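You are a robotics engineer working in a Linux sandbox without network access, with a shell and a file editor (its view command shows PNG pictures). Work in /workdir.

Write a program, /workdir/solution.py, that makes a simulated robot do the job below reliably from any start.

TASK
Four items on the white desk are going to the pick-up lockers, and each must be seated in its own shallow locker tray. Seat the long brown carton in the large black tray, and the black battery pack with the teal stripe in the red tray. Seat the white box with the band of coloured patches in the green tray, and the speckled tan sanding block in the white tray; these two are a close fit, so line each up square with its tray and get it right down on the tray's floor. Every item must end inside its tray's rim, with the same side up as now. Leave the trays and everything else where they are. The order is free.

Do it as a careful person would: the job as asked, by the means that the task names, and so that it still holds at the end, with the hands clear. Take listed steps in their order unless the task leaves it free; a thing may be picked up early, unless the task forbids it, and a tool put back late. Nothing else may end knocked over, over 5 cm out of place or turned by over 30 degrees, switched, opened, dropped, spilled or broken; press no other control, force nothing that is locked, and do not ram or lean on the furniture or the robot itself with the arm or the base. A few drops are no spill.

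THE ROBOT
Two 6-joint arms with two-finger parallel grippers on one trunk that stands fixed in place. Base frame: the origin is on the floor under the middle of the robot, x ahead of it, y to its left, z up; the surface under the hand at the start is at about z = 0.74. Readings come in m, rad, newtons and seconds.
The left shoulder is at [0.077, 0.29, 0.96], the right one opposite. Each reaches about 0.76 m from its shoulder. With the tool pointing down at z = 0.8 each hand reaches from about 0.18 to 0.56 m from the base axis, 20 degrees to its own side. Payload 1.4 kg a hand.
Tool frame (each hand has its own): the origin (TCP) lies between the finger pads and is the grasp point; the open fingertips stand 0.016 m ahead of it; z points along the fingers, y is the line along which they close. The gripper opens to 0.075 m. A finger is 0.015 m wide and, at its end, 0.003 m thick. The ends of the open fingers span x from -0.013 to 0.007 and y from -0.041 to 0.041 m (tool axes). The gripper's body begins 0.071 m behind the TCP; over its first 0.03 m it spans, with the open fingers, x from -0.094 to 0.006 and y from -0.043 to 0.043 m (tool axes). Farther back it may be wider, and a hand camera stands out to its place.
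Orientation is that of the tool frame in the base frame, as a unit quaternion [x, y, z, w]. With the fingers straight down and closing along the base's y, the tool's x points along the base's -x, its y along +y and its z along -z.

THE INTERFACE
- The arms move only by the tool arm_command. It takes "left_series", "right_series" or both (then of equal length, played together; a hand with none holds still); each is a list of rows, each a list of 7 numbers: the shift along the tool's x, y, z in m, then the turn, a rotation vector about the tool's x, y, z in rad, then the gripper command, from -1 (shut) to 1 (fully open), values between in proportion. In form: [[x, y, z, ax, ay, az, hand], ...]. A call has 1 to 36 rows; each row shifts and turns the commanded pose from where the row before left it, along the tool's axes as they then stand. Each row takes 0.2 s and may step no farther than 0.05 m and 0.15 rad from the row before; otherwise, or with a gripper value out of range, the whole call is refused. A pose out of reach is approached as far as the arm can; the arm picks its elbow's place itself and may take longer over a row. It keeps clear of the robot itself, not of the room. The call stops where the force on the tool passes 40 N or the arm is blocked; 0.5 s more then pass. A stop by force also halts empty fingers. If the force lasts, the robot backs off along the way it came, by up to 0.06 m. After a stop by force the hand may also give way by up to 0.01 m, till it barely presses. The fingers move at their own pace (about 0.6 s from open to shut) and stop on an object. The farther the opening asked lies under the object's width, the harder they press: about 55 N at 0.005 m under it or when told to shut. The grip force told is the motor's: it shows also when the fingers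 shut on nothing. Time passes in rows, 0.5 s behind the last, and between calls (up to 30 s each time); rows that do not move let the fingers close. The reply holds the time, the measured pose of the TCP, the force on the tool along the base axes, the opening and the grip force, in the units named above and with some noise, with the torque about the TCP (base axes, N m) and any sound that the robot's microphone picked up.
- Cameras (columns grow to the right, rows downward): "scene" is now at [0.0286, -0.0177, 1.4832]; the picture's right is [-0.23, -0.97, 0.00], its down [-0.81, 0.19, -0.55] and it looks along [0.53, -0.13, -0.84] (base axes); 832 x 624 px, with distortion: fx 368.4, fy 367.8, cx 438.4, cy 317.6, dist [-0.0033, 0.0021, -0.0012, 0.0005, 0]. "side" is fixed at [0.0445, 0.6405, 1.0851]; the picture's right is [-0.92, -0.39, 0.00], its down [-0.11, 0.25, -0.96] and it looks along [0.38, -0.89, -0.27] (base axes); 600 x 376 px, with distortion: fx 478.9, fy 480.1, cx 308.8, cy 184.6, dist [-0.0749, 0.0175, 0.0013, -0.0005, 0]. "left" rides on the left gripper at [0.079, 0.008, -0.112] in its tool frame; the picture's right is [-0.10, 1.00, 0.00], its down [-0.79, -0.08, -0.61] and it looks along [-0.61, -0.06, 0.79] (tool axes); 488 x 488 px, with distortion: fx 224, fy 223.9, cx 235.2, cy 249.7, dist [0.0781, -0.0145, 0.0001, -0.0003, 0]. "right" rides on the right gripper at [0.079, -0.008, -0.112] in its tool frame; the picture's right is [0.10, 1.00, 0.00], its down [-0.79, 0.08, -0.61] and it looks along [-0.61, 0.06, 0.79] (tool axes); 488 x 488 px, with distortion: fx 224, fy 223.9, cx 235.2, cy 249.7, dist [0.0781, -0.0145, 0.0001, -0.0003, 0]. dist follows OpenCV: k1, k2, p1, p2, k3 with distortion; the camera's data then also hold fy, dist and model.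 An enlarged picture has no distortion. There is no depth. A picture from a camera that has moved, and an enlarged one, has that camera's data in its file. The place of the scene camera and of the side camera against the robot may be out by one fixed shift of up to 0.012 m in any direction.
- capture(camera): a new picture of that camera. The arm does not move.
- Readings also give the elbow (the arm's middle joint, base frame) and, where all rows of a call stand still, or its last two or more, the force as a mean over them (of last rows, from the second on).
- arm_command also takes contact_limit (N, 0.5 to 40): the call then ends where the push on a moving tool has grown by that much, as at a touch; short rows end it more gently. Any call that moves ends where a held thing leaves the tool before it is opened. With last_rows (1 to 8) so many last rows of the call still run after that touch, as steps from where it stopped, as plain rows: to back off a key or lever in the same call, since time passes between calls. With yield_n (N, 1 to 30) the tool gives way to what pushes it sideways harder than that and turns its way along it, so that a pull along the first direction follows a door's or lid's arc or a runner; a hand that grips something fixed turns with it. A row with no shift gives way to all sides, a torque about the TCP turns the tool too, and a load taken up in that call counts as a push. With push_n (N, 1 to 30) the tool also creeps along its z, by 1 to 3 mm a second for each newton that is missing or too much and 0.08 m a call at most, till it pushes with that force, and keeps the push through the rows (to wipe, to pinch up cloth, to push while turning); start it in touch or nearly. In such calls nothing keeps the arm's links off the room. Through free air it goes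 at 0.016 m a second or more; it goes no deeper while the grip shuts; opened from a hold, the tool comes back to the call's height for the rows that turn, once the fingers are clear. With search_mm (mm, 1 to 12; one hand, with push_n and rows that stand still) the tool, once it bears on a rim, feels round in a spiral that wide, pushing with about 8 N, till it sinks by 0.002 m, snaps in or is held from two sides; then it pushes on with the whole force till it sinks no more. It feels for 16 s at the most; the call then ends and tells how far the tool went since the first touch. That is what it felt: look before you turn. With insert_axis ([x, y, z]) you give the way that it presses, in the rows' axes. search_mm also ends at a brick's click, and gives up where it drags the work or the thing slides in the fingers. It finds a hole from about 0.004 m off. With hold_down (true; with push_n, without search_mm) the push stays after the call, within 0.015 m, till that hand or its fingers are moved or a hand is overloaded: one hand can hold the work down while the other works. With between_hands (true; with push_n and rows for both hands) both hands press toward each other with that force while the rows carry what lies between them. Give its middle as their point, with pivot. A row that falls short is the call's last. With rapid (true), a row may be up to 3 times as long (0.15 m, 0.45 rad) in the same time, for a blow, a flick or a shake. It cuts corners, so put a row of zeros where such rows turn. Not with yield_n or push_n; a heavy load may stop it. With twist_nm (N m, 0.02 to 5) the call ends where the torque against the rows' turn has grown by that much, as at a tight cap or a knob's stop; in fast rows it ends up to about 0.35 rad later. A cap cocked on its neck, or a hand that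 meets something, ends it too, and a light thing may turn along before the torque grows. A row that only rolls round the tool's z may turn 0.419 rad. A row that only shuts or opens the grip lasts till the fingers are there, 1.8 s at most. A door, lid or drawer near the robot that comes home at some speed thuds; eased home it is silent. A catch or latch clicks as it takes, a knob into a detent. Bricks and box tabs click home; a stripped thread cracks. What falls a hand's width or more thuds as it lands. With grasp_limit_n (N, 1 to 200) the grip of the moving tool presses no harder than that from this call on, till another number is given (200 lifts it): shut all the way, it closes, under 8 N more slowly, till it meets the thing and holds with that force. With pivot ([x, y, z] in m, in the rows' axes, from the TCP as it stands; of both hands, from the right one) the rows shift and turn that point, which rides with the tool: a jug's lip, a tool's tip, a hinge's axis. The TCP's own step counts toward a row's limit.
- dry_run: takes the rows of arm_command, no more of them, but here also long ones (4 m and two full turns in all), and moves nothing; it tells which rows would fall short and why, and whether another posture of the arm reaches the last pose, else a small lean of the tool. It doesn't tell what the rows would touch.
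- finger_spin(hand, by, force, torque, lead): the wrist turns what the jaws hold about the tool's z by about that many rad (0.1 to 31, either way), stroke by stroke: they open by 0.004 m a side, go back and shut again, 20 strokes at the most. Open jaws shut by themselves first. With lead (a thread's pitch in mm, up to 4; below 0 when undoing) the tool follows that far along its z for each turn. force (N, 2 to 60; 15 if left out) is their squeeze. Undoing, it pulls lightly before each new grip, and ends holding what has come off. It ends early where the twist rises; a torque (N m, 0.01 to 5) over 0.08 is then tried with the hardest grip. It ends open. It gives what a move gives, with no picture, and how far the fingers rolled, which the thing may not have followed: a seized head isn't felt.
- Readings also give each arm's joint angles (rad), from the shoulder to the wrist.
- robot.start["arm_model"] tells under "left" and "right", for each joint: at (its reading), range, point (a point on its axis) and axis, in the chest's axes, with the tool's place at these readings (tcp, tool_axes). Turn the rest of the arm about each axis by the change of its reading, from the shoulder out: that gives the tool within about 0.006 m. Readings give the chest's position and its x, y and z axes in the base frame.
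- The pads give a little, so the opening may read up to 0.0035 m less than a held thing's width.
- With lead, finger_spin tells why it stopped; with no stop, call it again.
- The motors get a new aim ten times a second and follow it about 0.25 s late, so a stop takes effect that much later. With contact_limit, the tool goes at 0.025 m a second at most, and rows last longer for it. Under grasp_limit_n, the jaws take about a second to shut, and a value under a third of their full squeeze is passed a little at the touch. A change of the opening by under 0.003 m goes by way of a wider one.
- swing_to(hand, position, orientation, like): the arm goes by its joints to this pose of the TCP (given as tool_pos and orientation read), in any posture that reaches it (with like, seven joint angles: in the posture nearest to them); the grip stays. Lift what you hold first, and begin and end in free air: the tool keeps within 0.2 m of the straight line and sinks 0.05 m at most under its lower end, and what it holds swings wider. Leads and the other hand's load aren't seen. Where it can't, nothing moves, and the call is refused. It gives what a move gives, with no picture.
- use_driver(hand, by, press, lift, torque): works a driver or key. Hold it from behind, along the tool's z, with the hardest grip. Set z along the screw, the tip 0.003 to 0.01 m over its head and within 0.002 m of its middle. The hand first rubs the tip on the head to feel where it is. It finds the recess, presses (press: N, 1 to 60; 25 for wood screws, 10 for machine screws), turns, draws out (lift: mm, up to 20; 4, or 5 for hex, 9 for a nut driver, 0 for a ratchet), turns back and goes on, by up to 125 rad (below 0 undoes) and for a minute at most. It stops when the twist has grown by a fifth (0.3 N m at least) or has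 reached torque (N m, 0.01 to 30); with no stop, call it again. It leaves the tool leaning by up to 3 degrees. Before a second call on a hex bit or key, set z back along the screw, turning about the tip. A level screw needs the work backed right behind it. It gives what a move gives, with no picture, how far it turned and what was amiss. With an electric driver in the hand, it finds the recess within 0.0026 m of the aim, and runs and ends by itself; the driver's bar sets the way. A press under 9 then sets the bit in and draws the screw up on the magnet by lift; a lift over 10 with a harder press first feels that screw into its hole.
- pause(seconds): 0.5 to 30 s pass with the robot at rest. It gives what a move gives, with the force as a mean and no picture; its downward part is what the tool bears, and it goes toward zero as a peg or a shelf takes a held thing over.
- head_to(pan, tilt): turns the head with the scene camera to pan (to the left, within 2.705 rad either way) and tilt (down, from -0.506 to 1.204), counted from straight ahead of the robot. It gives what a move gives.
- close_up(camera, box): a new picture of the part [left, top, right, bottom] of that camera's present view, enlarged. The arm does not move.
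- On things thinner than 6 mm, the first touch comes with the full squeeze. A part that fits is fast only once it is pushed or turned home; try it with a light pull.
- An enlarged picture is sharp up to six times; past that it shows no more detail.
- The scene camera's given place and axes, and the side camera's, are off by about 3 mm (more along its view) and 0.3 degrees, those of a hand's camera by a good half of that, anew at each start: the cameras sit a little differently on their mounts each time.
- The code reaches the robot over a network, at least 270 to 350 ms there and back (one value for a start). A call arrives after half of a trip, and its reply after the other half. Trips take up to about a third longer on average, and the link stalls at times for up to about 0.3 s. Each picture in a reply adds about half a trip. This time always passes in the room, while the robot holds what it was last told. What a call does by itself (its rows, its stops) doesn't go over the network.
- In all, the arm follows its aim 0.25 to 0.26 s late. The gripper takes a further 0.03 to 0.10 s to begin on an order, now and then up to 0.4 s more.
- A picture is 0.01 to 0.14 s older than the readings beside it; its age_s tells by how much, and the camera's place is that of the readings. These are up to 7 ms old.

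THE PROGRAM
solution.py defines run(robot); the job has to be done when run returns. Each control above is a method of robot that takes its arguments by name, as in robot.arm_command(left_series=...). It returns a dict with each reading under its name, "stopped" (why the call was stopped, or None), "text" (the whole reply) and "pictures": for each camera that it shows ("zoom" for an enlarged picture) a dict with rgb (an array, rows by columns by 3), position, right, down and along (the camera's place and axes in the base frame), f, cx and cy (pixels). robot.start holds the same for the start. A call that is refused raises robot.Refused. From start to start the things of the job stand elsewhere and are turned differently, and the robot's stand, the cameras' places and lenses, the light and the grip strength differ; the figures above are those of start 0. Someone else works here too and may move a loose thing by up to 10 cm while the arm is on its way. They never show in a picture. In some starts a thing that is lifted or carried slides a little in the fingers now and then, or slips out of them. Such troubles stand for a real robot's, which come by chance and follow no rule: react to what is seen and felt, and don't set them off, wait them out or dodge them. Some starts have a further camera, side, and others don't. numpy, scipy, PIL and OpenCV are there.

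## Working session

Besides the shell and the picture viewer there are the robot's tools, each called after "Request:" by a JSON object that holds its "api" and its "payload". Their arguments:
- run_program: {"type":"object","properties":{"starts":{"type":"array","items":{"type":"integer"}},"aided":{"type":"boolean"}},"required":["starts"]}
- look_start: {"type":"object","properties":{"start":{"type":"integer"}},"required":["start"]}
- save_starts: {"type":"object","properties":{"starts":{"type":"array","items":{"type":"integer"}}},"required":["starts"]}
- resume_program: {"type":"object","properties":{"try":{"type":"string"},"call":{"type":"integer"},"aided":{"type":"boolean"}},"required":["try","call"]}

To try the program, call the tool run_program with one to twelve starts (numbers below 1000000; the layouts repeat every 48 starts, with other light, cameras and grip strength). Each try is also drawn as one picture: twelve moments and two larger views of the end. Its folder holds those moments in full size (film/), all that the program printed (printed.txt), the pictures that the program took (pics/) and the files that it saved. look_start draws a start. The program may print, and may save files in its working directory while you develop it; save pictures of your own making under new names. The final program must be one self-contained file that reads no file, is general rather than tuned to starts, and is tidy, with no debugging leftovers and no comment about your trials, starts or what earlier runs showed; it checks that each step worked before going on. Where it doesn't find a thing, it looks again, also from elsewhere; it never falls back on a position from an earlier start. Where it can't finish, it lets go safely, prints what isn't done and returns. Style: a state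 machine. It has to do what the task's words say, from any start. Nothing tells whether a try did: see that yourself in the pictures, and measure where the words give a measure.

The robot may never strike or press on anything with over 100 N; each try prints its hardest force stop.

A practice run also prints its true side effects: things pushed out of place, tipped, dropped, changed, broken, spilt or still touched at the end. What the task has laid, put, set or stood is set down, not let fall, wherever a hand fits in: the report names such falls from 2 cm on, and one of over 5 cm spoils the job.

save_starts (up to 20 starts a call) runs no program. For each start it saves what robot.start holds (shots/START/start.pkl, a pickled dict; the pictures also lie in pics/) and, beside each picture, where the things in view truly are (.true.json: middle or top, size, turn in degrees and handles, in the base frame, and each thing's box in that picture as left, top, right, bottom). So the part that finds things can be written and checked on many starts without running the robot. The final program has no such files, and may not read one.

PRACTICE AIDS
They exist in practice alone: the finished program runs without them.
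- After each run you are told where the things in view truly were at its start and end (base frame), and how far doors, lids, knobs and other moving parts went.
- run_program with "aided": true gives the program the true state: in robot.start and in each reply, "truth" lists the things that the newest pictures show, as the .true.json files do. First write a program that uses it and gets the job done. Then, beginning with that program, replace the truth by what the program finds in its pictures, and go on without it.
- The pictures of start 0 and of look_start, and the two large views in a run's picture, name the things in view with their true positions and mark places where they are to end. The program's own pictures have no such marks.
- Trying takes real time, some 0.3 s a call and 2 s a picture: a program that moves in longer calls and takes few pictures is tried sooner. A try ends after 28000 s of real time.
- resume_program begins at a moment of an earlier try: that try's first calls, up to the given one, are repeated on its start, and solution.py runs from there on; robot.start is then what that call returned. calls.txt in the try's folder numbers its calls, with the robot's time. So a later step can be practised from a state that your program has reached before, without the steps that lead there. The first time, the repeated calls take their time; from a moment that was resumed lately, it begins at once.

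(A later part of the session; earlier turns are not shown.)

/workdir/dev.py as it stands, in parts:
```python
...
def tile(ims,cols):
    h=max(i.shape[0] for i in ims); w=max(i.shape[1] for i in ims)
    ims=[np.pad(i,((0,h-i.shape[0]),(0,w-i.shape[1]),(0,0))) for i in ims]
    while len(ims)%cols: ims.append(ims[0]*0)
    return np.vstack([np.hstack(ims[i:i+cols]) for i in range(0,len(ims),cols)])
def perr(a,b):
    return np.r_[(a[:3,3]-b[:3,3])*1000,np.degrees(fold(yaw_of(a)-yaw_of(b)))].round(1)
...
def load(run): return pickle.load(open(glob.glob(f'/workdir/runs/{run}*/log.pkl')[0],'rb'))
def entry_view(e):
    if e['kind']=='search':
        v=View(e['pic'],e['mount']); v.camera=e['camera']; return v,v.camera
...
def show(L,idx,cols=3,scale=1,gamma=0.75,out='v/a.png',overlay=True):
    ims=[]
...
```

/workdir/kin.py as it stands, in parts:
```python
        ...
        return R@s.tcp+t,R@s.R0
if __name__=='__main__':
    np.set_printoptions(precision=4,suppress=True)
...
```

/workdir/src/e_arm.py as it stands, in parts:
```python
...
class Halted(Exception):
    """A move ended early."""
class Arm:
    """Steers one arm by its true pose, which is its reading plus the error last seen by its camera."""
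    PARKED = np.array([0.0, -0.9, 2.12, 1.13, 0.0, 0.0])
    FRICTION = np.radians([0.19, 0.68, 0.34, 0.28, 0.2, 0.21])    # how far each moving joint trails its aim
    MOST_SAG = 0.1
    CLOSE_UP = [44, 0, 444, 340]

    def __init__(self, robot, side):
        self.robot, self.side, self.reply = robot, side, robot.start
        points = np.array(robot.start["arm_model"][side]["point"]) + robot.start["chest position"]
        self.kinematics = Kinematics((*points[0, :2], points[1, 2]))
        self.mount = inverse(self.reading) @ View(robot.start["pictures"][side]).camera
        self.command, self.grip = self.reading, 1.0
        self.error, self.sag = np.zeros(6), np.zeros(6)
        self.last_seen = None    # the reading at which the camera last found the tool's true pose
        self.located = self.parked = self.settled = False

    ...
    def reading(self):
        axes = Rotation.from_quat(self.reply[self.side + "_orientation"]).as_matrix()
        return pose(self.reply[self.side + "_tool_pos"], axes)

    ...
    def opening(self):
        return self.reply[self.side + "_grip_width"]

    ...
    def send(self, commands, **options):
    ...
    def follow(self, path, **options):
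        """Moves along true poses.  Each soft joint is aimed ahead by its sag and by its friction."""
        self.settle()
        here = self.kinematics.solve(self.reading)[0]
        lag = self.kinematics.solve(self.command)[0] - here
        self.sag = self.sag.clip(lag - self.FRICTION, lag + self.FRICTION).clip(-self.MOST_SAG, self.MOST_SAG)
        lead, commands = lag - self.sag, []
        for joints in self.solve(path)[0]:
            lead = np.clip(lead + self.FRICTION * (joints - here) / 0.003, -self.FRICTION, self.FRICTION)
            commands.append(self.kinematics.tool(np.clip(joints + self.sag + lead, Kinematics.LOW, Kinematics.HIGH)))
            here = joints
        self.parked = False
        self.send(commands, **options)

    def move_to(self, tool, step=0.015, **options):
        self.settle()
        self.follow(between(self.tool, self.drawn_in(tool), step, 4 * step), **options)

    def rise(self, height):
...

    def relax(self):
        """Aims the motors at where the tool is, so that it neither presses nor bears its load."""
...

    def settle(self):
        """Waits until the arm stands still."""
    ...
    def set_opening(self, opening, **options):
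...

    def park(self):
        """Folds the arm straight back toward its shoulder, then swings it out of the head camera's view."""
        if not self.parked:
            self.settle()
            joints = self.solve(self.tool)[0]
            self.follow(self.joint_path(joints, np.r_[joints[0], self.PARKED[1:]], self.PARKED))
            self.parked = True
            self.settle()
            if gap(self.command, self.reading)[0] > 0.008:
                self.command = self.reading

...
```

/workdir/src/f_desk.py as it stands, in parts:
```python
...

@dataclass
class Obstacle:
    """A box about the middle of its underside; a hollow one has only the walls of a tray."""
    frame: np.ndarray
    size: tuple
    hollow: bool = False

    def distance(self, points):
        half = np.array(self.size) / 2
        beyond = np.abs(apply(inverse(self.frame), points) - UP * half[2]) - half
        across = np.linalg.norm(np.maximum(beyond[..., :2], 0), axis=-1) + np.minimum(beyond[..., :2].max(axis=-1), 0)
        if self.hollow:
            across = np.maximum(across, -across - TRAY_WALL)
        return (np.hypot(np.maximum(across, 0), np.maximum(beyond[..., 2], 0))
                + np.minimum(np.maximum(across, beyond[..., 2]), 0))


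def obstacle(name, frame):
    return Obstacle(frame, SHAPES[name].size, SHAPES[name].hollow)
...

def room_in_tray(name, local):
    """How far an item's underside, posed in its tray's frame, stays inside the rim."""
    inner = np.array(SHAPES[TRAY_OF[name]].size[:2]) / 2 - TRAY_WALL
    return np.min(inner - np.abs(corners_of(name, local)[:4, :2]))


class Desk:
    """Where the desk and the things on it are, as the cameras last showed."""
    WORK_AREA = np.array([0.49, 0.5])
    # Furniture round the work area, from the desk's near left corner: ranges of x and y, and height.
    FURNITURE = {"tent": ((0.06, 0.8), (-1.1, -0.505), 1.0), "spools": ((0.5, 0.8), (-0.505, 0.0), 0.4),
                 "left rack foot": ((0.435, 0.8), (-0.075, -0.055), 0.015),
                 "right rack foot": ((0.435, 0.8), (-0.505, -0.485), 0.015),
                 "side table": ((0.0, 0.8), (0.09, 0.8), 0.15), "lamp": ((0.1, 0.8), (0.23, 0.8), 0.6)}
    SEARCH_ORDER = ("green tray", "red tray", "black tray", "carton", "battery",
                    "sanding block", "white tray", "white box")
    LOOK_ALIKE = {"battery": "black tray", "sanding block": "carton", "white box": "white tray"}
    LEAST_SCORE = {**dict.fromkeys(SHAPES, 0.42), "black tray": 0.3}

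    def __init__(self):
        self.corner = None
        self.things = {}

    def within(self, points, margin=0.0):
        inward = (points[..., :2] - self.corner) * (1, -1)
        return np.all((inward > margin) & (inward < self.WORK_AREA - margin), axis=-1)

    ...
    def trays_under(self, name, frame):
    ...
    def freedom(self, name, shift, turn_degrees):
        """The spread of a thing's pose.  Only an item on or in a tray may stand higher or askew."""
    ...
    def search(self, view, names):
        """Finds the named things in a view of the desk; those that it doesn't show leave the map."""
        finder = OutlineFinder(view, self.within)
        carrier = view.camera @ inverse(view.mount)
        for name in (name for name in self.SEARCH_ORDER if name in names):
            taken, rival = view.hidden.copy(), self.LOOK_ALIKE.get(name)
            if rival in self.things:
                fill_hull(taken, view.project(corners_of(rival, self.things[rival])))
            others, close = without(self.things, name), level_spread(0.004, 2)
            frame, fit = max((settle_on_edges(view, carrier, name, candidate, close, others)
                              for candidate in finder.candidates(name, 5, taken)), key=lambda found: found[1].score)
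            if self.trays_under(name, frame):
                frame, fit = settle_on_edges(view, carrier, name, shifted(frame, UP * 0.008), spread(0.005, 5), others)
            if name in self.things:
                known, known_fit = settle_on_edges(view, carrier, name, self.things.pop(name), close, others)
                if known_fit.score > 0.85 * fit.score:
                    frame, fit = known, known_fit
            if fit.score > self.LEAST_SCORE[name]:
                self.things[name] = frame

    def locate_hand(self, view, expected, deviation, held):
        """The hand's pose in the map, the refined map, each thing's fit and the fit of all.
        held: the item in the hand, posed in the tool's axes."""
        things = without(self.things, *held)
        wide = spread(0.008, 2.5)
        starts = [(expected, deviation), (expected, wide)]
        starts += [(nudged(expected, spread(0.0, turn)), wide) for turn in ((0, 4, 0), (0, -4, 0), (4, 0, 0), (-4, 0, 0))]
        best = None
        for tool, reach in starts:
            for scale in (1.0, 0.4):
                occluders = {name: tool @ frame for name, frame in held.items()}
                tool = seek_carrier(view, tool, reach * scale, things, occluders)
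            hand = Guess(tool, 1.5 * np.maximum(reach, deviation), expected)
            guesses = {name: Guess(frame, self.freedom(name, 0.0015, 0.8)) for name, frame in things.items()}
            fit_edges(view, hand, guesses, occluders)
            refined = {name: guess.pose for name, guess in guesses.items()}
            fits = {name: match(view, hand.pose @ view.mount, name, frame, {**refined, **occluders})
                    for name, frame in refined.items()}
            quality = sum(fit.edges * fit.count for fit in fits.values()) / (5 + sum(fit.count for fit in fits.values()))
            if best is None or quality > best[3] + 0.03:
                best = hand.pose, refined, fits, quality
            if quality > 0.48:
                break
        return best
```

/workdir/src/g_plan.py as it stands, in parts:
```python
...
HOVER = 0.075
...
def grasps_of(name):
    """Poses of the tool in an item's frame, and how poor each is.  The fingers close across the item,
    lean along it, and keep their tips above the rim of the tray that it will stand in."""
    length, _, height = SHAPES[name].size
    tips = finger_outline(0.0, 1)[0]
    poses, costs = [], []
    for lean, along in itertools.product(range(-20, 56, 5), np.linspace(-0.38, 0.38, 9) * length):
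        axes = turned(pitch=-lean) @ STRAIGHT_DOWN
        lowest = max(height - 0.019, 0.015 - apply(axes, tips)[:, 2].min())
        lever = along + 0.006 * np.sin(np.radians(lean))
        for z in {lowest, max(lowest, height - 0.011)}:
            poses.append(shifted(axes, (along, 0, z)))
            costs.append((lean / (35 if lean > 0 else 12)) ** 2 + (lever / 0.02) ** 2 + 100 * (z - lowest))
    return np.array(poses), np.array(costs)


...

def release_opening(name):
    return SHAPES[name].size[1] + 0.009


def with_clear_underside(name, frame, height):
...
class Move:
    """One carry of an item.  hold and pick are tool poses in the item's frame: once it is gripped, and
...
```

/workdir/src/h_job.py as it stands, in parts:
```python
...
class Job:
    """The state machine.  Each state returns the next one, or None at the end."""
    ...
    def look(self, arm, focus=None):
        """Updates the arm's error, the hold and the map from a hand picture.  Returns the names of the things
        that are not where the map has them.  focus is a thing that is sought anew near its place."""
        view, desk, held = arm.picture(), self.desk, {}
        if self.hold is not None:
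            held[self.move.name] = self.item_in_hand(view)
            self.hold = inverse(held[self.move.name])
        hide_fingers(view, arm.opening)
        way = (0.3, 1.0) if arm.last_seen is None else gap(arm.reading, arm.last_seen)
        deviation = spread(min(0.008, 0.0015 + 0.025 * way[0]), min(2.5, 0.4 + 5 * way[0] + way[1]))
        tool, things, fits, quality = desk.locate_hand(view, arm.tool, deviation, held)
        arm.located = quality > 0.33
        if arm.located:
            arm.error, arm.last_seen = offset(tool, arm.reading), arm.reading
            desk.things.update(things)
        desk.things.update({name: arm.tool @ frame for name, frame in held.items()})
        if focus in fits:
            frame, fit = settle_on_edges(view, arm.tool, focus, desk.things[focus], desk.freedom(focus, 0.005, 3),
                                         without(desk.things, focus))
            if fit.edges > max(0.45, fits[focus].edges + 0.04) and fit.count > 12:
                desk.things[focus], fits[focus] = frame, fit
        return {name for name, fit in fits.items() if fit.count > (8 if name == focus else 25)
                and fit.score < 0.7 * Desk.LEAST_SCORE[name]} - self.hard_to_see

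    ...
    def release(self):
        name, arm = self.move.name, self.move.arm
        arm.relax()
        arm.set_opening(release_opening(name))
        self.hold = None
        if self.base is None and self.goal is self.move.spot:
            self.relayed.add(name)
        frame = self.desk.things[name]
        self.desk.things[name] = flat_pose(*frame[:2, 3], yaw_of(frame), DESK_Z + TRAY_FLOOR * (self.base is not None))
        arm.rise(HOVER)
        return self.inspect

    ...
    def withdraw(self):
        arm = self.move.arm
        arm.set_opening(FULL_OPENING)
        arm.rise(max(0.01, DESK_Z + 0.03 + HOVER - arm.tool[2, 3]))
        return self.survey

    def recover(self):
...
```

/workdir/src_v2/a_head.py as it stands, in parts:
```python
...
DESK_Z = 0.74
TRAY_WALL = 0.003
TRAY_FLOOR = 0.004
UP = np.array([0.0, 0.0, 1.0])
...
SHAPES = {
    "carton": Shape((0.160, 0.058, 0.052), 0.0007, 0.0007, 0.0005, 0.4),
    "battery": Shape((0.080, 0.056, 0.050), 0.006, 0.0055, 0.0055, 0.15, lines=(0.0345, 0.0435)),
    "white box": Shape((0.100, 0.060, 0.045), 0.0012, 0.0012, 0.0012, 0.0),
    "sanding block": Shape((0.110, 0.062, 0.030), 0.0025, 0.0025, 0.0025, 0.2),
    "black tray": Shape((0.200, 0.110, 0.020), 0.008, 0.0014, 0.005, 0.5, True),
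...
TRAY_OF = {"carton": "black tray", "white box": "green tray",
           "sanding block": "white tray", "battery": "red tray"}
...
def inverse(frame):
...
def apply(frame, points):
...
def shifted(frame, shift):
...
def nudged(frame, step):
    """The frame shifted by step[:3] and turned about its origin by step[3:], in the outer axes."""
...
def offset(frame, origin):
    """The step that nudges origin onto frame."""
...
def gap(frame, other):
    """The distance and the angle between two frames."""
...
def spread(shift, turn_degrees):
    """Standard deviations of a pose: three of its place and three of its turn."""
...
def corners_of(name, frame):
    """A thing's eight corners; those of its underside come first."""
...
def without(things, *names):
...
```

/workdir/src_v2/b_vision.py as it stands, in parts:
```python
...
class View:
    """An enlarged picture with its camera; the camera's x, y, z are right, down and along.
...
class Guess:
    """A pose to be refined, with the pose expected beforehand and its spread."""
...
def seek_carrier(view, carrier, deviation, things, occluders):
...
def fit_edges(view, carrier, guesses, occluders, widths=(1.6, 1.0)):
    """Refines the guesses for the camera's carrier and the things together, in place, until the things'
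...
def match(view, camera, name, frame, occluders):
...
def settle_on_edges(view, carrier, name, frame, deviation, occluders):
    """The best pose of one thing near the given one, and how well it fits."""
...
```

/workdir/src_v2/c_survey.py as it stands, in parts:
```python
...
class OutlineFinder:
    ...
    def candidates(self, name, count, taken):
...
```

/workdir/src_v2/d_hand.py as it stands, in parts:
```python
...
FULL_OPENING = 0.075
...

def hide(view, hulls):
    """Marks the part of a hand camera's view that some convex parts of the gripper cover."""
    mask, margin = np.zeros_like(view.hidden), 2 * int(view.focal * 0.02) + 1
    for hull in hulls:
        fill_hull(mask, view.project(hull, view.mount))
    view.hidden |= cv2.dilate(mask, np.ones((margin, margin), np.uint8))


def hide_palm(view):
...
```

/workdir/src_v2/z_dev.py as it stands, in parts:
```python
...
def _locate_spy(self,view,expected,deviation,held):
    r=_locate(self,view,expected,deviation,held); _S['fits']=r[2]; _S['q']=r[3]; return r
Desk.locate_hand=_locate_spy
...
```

```bash
cd /workdir && cp -r src src_v3 && python - <<'EOF'
import re
def sub(path, old, new, count=1):
    s=open(path).read(); assert s.count(old)>=1,(path,old); open(path,'w').write(s.replace(old,new) if count==0 else s.replace(old,new,count))
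# grasps
sub('src/g_plan.py','''        lowest = max(height - 0.019, 0.015 - apply(axes, tips)[:, 2].min())
        lever = along + 0.006 * np.sin(np.radians(lean))
        for z in {lowest, max(lowest, height - 0.011)}:
            poses.append(shifted(axes, (along, 0, z)))
            costs.append((lean / (35 if lean > 0 else 12)) ** 2 + (lever / 0.02) ** 2 + 100 * (z - lowest))
''','''        lever = along + 0.006 * np.sin(np.radians(lean))
        for level in levels:
            poses.append(shifted(axes, (along, 0, level - apply(axes, tips)[:, 2].min())))
            costs.append((lean / (35 if lean > 0 else 12)) ** 2 + (lever / 0.02) ** 2 + 100 * (level - levels[0]))
''')
sub('src/g_plan.py','''    poses, costs = [], []
    for lean, along in''','''    levels = np.unique(np.minimum((0.019, 0.025), height - 0.014))
    poses, costs = [], []
    for lean, along in''')
sub('src/g_plan.py','''def release_opening(name):
    return SHAPES[name].size[1] + 0.009
''','''def release_opening(name):
    """Wide enough to free the item, yet too narrow for the fingertips to catch the tray from within."""
    return min(SHAPES[name].size[1] + 0.009, SHAPES[TRAY_OF[name]].size[1] - 2 * TRAY_WALL - 0.0075)
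''')
# arm
sub('src/e_arm.py','''    def park(self):''','''    def open_to(self, opening):
        """Opens the fingers.  If something stops them from outside, they give way again so as not to lift it."""
        self.set_opening(opening)
        if self.opening < opening - 0.002:
            self.set_opening(self.opening - 0.0035)

    def park(self):''')
sub('src/e_arm.py','''        self.parked = False
        self.send(commands, **options)
''','''        self.parked = False
        self.send(commands, **options)
        self.settle()
        if np.linalg.norm(self.reply[self.side + "_wrist_force"]) > self.MOST_FORCE:
            self.relax()
            raise Halted("the hand presses on something")
''')
sub('src/e_arm.py','''    MOST_SAG = 0.1
''','''    MOST_SAG = 0.1
    MOST_FORCE = 22
''')
sub('src/h_job.py','arm.set_opening(release_opening(name))','arm.open_to(release_opening(name))',0)
sub('src/h_job.py','''        arm = self.move.arm
        arm.set_opening(FULL_OPENING)
        arm.rise(max(0.01, DESK_Z + 0.03 + HOVER - arm.tool[2, 3]))
''','''        arm = self.move.arm
        arm.open_to(FULL_OPENING)
        arm.rise(max(0.01, DESK_Z + 0.035 + HOVER - arm.tool[2, 3]))
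        arm.set_opening(FULL_OPENING)
''')
# desk
sub('src/f_desk.py','''def room_in_tray(name, local):
    """How far an item's underside, posed in its tray's frame, stays inside the rim."""
    inner = np.array(SHAPES[TRAY_OF[name]].size[:2]) / 2 - TRAY_WALL
''','''def room_in_tray(name, local, tray=None):
    """How far an item's underside, posed in the frame of a tray (its own by default), stays inside the rim."""
    inner = np.array(SHAPES[tray or TRAY_OF[name]].size[:2]) / 2 - TRAY_WALL
''')
sub('src/f_desk.py','''"black tray": 0.3}''','''"black tray": 0.3, "white box": 0.48}''')
sub('src/f_desk.py','''            if self.trays_under(name, frame):
                frame, fit = settle_on_edges(view, carrier, name, shifted(frame, UP * 0.008), spread(0.005, 5), others)
''','''            for tray in self.trays_under(name, frame)[:1]:
                frame, fit = settle_on_edges(view, carrier, name, shifted(frame, UP * TRAY_FLOOR), close, others)
                if room_in_tray(name, inverse(self.things[tray]) @ frame, tray) < -0.004:
                    on_rim = shifted(frame, UP * 0.006)
                    frame, fit = settle_on_edges(view, carrier, name, on_rim, spread(0.005, 5), others)
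''')
s=open('src/f_desk.py').read(); i=s.index('    def locate_hand')
s=s[:i]+'''    def locate_hand(self, view, expected, deviation, held):
        """Finds the hand in the map, first near the expected pose and then farther off; a pose that is farther
        off needs much more support from the picture.  held: the item in the hand, posed in the tool's axes."""
        best = self.sighting(view, expected, deviation, expected, held)
        wide = spread(0.008, 2.5)
        to_beat = best.support + 3 + 12 * np.mean(1 - deviation / wide)
        for turn in ((0, 0, 0), (0, 4, 0), (0, -4, 0), (4, 0, 0), (-4, 0, 0)):
            if best.quality > 0.48:
                break
            other = self.sighting(view, nudged(expected, spread(0.0, turn)), wide, expected, held)
            if other.support > to_beat:
                best, to_beat = other, other.support + 3
        return best

    def sighting(self, view, tool, deviation, expected, held):
        things = without(self.things, *held)
        for scale in (1.0, 0.4):
            occluders = {name: tool @ frame for name, frame in held.items()}
            tool = seek_carrier(view, tool, deviation * scale, things, occluders)
        hand = Guess(tool, 1.5 * deviation, expected)
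        guesses = {name: Guess(frame, self.freedom(name, 0.0015, 0.8)) for name, frame in things.items()}
        fit_edges(view, hand, guesses, occluders)
        things = {name: guess.pose for name, guess in guesses.items()}
        return Sighting(hand.pose, things, {name: match(view, hand.pose @ view.mount, name, frame, {**things, **occluders})
                                            for name, frame in things.items()})
'''
s=s.replace('''class Desk:''','''@dataclass
class Sighting:
    """What a hand picture tells: the tool's true pose, the things' poses, and how well each thing fits."""
    tool: np.ndarray
    things: dict
    fits: dict

    @property
    def quality(self):
        return sum(fit.edges * fit.count for fit in self.fits.values()) / (5 + sum(fit.count for fit in self.fits.values()))

    @property
    def support(self):
        """How many more edge pieces are found than chance would give."""
        return sum((fit.edges - 0.25) * fit.count for fit in self.fits.values())


class Desk:''')
open('src/f_desk.py','w').write(s)
sub('src/h_job.py','''        tool, things, fits, quality = desk.locate_hand(view, arm.tool, deviation, held)
        arm.located = quality > 0.33
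        if arm.located:
            arm.error, arm.last_seen = offset(tool, arm.reading), arm.reading
            desk.things.update(things)
''','''        sighting = desk.locate_hand(view, arm.tool, deviation, held)
        arm.located, fits = sighting.quality > 0.33, sighting.fits
        if arm.located:
            arm.error, arm.last_seen = offset(sighting.tool, arm.reading), arm.reading
            desk.things.update(sighting.things)
''')
sub('src/h_job.py','''            self.hold = inverse(held[self.move.name])
''','''            self.hold = inverse(held[self.move.name])
            hide(view, [corners_of(self.move.name, held[self.move.name])], 0.006)
''')
sub('src/d_hand.py','''def hide(view, hulls):
    """Marks the part of a hand camera's view that some convex parts of the gripper cover."""
    mask, margin = np.zeros_like(view.hidden), 2 * int(view.focal * 0.02) + 1
''','''def hide(view, hulls, angle=0.02):
    """Marks the part of a hand camera's view that some convex bodies cover, and an angle round them."""
    mask, margin = np.zeros_like(view.hidden), 2 * int(view.focal * angle) + 1
''')
sub('src/z_dev.py',"_S['fits']=r[2]; _S['q']=r[3]","_S['fits']=r.fits; _S['q']=r.quality")
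EOF
cat > rl.py <<'EOF'
# replay looks offline with the current source: python rl.py run idx...
from dev import *
import sys
class FakeArm:
    pass
def replay(e):
    b=e['before']; J=Job.__new__(Job); J.desk=Desk(); J.desk.corner=e['corner']; J.desk.things=dict(b['things']); J.hard_to_see=set(b['hard']); J.hold=b['hold']
    a=Arm.__new__(Arm); a.side=e['side']; a.error=b['error'].copy(); a.last_seen=b['last_seen']; a.mount=e['mount']
    a.reply={a.side+'_orientation':Rotation.from_matrix(e['reading'][:3,:3]).as_quat(),a.side+'_tool_pos':e['reading'][:3,3],a.side+'_grip_width':e['opening']}
    def picture():
        v=View(e['pic'],a.mount); v.camera=a.tool@a.mount; hide_palm(v); return v
    a.picture=picture; J.move=Move(e['name'],a,None,None,None,0)
    miss=J.look(a,e['focus']); return J,a,miss
if __name__=='__main__':
    np.set_printoptions(precision=1)
    for run in sys.argv[1].split(','):
        L=load(run); idx=[int(x) for x in sys.argv[2:]] or range(len(L)); n=0
        for i in idx:
            e=L[i]
            if e['kind']!='look': continue
            J,a,m=replay(e); d=a.error-e['error']; c=a.error-e['before']['error']; n+=1
            if len(sys.argv)>2 or np.abs(d[:3]).max()>.0015 or np.abs(d[3:]).max()>.012 or not a.located: print(run,i,e['name'],'held' if e['hold'] is not None else '',a.located,'vs old',d[:3]*1000,np.degrees(d[3:]),'vs before',c[:3]*1000,np.degrees(c[3:]),m)
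        print(run,n,'looks')
EOF
python rl.py 011_start19 57 58 59 60 100 101 102 103 104 105; python rl.py 011_start7,011_start8,011_start10,011_start11
```

```text
011_start19 57 carton held True vs old [0. 0. 0.] [-0. -0.  0.] vs before [-0.5 -1.6  3.8] [-0.9  0.3  0.2] set()
011_start19 58 carton held False vs old [-4.4 -8.6 -5.5] [-0.7 -0.8 -2.1] vs before [0. 0. 0.] [0. 0. 0.] set()
011_start19 59 carton held True vs old [-1.6 -9.6 -4.6] [ 9.4 -1.2 -0.4] vs before [-1.6 -1.3 -0.3] [-0.4 -0.6 -0.5] set()
011_start19 60 carton held False vs old [0. 0. 0.] [0. 0. 0.] vs before [0. 0. 0.] [0. 0. 0.] set()
011_start19 100 sanding block held False vs old [-6.8  6.1  9.7] [ 1.7  0.4 -0. ] vs before [0. 0. 0.] [0. 0. 0.] set()
011_start19 101 sanding block held False vs old [0. 0. 0.] [0. 0. 0.] vs before [0. 0. 0.] [0. 0. 0.] set()
011_start19 102 sanding block held False vs old [-4.8 -3.3  7.3] [ 2.2  0.6 -0.1] vs before [0. 0. 0.] [0. 0. 0.] set()
011_start19 103 sanding block held False vs old [-11.9  -2.2   7.6] [1.3 1.2 0.3] vs before [0. 0. 0.] [0. 0. 0.] set()
011_start19 104 sanding block held False vs old [-0.1  0.5 -0.5] [ 0.  -0.1 -0.1] vs before [0. 0. 0.] [0. 0. 0.] set()
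011_start19 105 sanding block held False vs old [-2.5  3.4 -7.2] [-3.6  0.2  0.5] vs before [0. 0. 0.] [0. 0. 0.] set()
011_start19 10 looks
011_start7 12 sanding block  True vs old [-3.3 -1.8  1.9] [ 0.1 -1.6 -3.3] vs before [-4.6  1.6  0.5] [ 0.   0.1 -0.1] set()
011_start7 13 sanding block held False vs old [0. 0. 0.] [0. 0. 0.] vs before [0. 0. 0.] [0. 0. 0.] set()
011_start7 39 battery held True vs old [-1.7 -2.3 -0.1] [ 0.2 -0.1 -1.3] vs before [-0.9 -1.5  0.7] [ 0.2 -0.6 -0.4] set()
011_start7 40 battery held True vs old [-0.3  1.6 -2. ] [0.4 0.1 0.1] vs before [-2.3  2.  -0.8] [-0.4 -0.2 -0.1] set()
011_start7 41 looks
011_start8 48 looks
011_start10 14 sanding block held True vs old [ 0.4 -0.2  3. ] [0.9 0.4 0.1] vs before [2.7 1.2 2.1] [ 2.1 -0.6 -0.8] set()
011_start10 34 battery held False vs old [0. 0. 0.] [0. 0. 0.] vs before [0. 0. 0.] [0. 0. 0.] set()
011_start10 43 looks
011_start11 25 carton held False vs old [ 0.2 -1.2  1.6] [-0.9  0.3  0.2] vs before [0. 0. 0.] [0. 0. 0.] set()
011_start11 46 looks
```

```bash
cd /workdir && cat src/c_survey.py | sed -n 25,100p; python -c "
from dev import *
L=load('011_start16'); show(L,[21],1,1.0,out='v/b.png'); L=load('011_start19'); show(L,[94],1,1.0,out='v/c.png')
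cv2.imwrite('v/a.png',tile([cv2.imread('v/b.png'),cv2.imread('v/c.png')],2))
"
```

```text
def find_desk_corner(view):
    """The desk's near left corner, where the edge between its pale top and the dark floor ends."""
    top = TopView(view, DESK_Z)
    light = cv2.blur(top.rgb.min(axis=2), (3, 3))
    light = light / (light + 80)
    step = np.array([[-1, 0, 0, 0, 0, 0, 1]], np.float32)
    front = cv2.blur(cv2.filter2D(light, -1, step), (1, 200), anchor=(0, 199))
    edge = np.maximum(cv2.filter2D(light, -1, -step.T), 0)
    left = cv2.blur(edge, (120, 1), anchor=(0, 0))
    ends = cv2.blur(edge, (25, 1), anchor=(0, 0)) - cv2.blur(edge, (25, 1), anchor=(24, 0))
    paler = cv2.blur(light, (150, 100), anchor=(0, 99)) - cv2.blur(light, (110, 15), anchor=(0, 0))
    score = left * np.maximum(ends, 0) * np.maximum(paler, 0) * np.sqrt(np.maximum(front, 0))
    score *= top.points[..., 1] > -0.1
    _, best, _, (column, row) = cv2.minMaxLoc(cv2.GaussianBlur(score, (0, 0), 2))
    return top.place(column, row, 0.0) if best > 0.0005 else None


class OutlineFinder:
    """Searches the whole desk for the outline and colour of a thing that stands flat on it."""
    YAWS = np.radians(np.arange(-90, 90, 4.0))
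    KERNEL = np.array([[0.25, -0.25, -0.5, 0, 0.5, 0.25, -0.25]], np.float32)

    def __init__(self, view, allowed):
        self.view, self.allowed = view, allowed
        self.levels = {}

    def level(self, z):
        """The top view at this height and, for each yaw, its edges across x and across y."""
        if z not in self.levels:
            top, edges = TopView(self.view, z), []
            for yaw in self.YAWS:
                image = top.turned(top.rgb, yaw)
                slopes = (cv2.filter2D(cv2.blur(image, (1, 7)), -1, self.KERNEL),
                          cv2.filter2D(cv2.blur(image, (7, 1)), -1, self.KERNEL.T))
                sizes = [cv2.transform(np.abs(slope), np.full((1, 3), 1 / 3)) for slope in slopes]
                edges.append([(255 * size / (size + 4)).astype(np.uint8) for size in sizes])
            self.levels[z] = top, edges
        return self.levels[z]

    def candidates(self, name, count, taken):
        size = SHAPES[name].size
        (foot, foot_edges), (top, top_edges) = self.level(DESK_Z), self.level(DESK_Z + size[2])
        colour = sample(self.view.colour(name) * (taken == 0), top.pixels)
        allowed = self.allowed(top.points).astype(np.float32)
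        halves = [int(round(side / 2 / top.CELL)) for side in size[:2]]
        cells = np.arange(top.SIZE) - top.SIZE / 2
        ranked = []
        for yaw, upper, lower in zip(self.YAWS, top_edges, foot_edges):
            eye = rot(-UP * yaw)[:2, :2] @ (self.view.camera[:2, 3] - top.MIDDLE) / top.CELL
            total, length = 0, 0
            for axis in (0, 1):
                span = 2 * halves[1 - axis] - 7
                lines = [cv2.blur(edges[axis].astype(np.float32), (1, span) if axis == 0 else (span, 1))
                         for edges in (upper, lower)]
                for sign in (-1, 1):
                    faces_eye = np.expand_dims(sign * (eye[axis] - cells) > halves[axis] + 40, axis)
                    upper_line, lower_line = (np.roll(line, -sign * halves[axis], 1 - axis) for line in lines)
                    total = total + upper_line + lower_line * faces_eye
                    length = length + faces_eye.astype(np.float32) + 1
            fill = cv2.blur(top.turned(colour, yaw), (2 * halves[0] - 3, 2 * halves[1] - 3))
            score = total / length * np.minimum(1, 1.3 * fill) * top.turned(allowed, yaw)
            for _ in range(3):
                _, best, _, (column, row) = cv2.minMaxLoc(score)
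                ranked.append((best, *top.place(column, row, yaw), yaw))
                cv2.circle(score, (column, row), 8, 0, -1)
        chosen = []
        for _, x, y, yaw in sorted(ranked, reverse=True):
            if all(np.hypot(x - cx, y - cy) > 0.008 or abs(fold(yaw - cyaw)) > 0.2 for cx, cy, cyaw in chosen):
                chosen.append((x, y, yaw))
        return [flat_pose(*candidate) for candidate in chosen[:count]]
```

View /workdir/v/a.png

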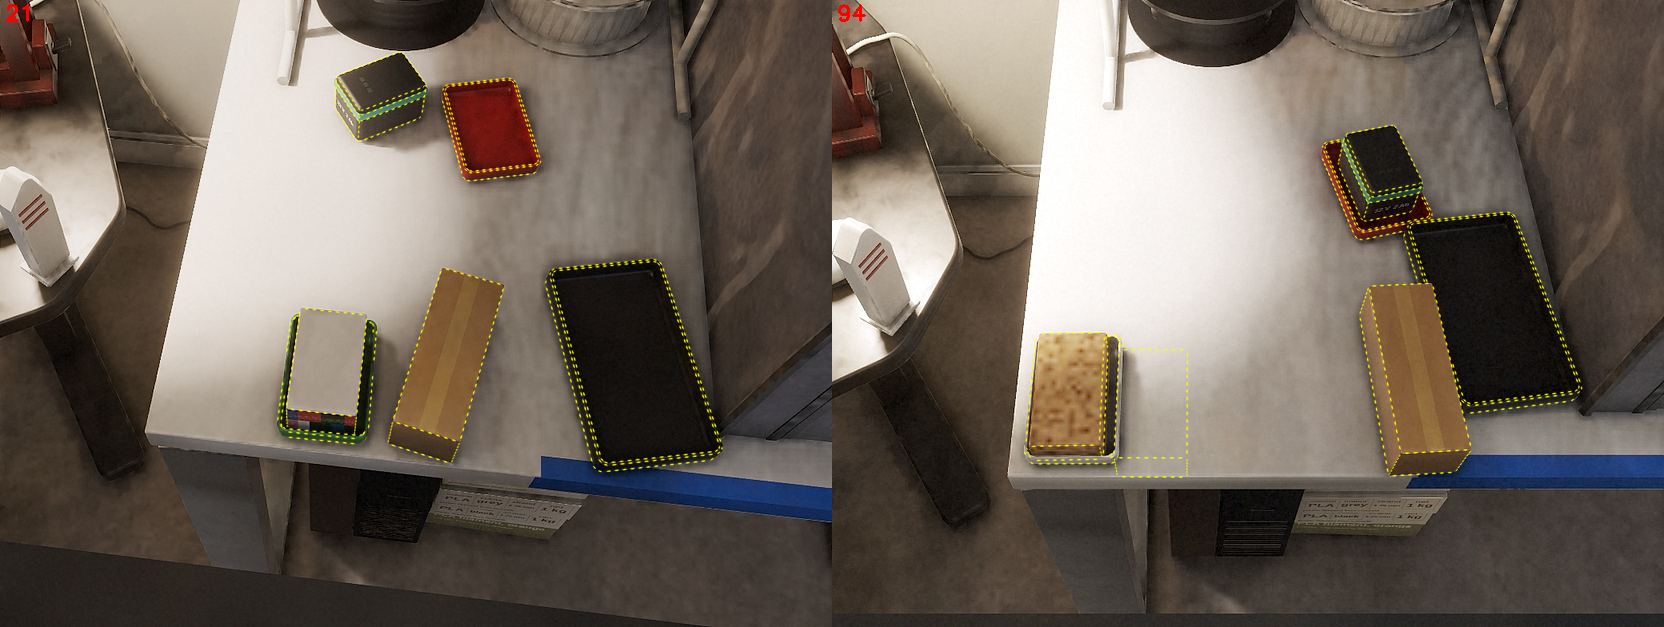

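```bash
cd /workdir && cat > ed.py <<'EOF'
def sub(path, old, new, count=1):
    s=open(path).read(); assert s.count(old)>=1,(path,old); open(path,'w').write(s.replace(old,new) if count==0 else s.replace(old,new,count))
EOF
python - <<'EOF'
from ed import sub
sub('src/f_desk.py','''            frame, fit = max((settle_on_edges(view, carrier, name, candidate, close, others)
                              for candidate in finder.candidates(name, 5, taken)), key=lambda found: found[1].score)
''','''            occupied = [frame[:2, 3] for other, frame in others.items() if SHAPES[other].hollow == SHAPES[name].hollow]
            frame, fit = max((settle_on_edges(view, carrier, name, candidate, close, others)
                              for candidate in finder.candidates(name, 5, taken, occupied)),
                             key=lambda found: found[1].score)
''')
sub('src/f_desk.py','known_fit.score > 0.85 * fit.score','known_fit.score > 0.88 * fit.score')
sub('src/c_survey.py','''    def candidates(self, name, count, taken):
''','''    def candidates(self, name, count, taken, occupied):
        """The likeliest poses.  taken marks pixels that belong to something else, occupied lists such places."""
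''')
sub('src/c_survey.py','''        allowed = self.allowed(top.points).astype(np.float32)
''','''        allowed = self.allowed(top.points).astype(np.float32)
        for place in occupied:
            allowed[np.linalg.norm(top.points[..., :2] - place, axis=-1) < 0.045] = 0
''')
EOF
cat > rs.py <<'EOF'
# replay searches offline
from dev import *
import sys
np.set_printoptions(precision=1)
for run in sys.argv[1].split(','):
    L=load(run); idx=[int(x) for x in sys.argv[2:]] or range(len(L))
    for i in idx:
        e=L[i]
        if e['kind']!='search': continue
        v,c=entry_view(e); D=Desk(); D.corner=e['corner']; D.things=dict(e['before']); D.search(v,e['names'])
        print(run,i,'missing',set(SHAPES)-set(D.things),{k:perr(f,e['things'][k]) if k in e['things'] else 'new' for k,f in D.things.items() if k not in e['things'] or gap(f,e['things'][k])[0]>.002})
EOF
python rs.py 011_start16 21 22; python rs.py 011_start19 40 44 94; python rs.py 011_start8; ./build.sh
```

```text
011_start16 21 missing {'sanding block', 'white tray'} {}
011_start16 22 missing {'sanding block'} {}
011_start19 40 missing {'green tray'} {}
011_start19 44 missing {'white box', 'green tray'} {}
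011_start19 94 missing {'white box', 'green tray'} {}
011_start8 0 missing set() {}
011_start8 5 missing set() {}
011_start8 14 missing set() {}
011_start8 25 missing set() {}
011_start8 34 missing set() {}
011_start8 43 missing set() {}
011_start8 54 missing set() {}
1700 solution.py
```

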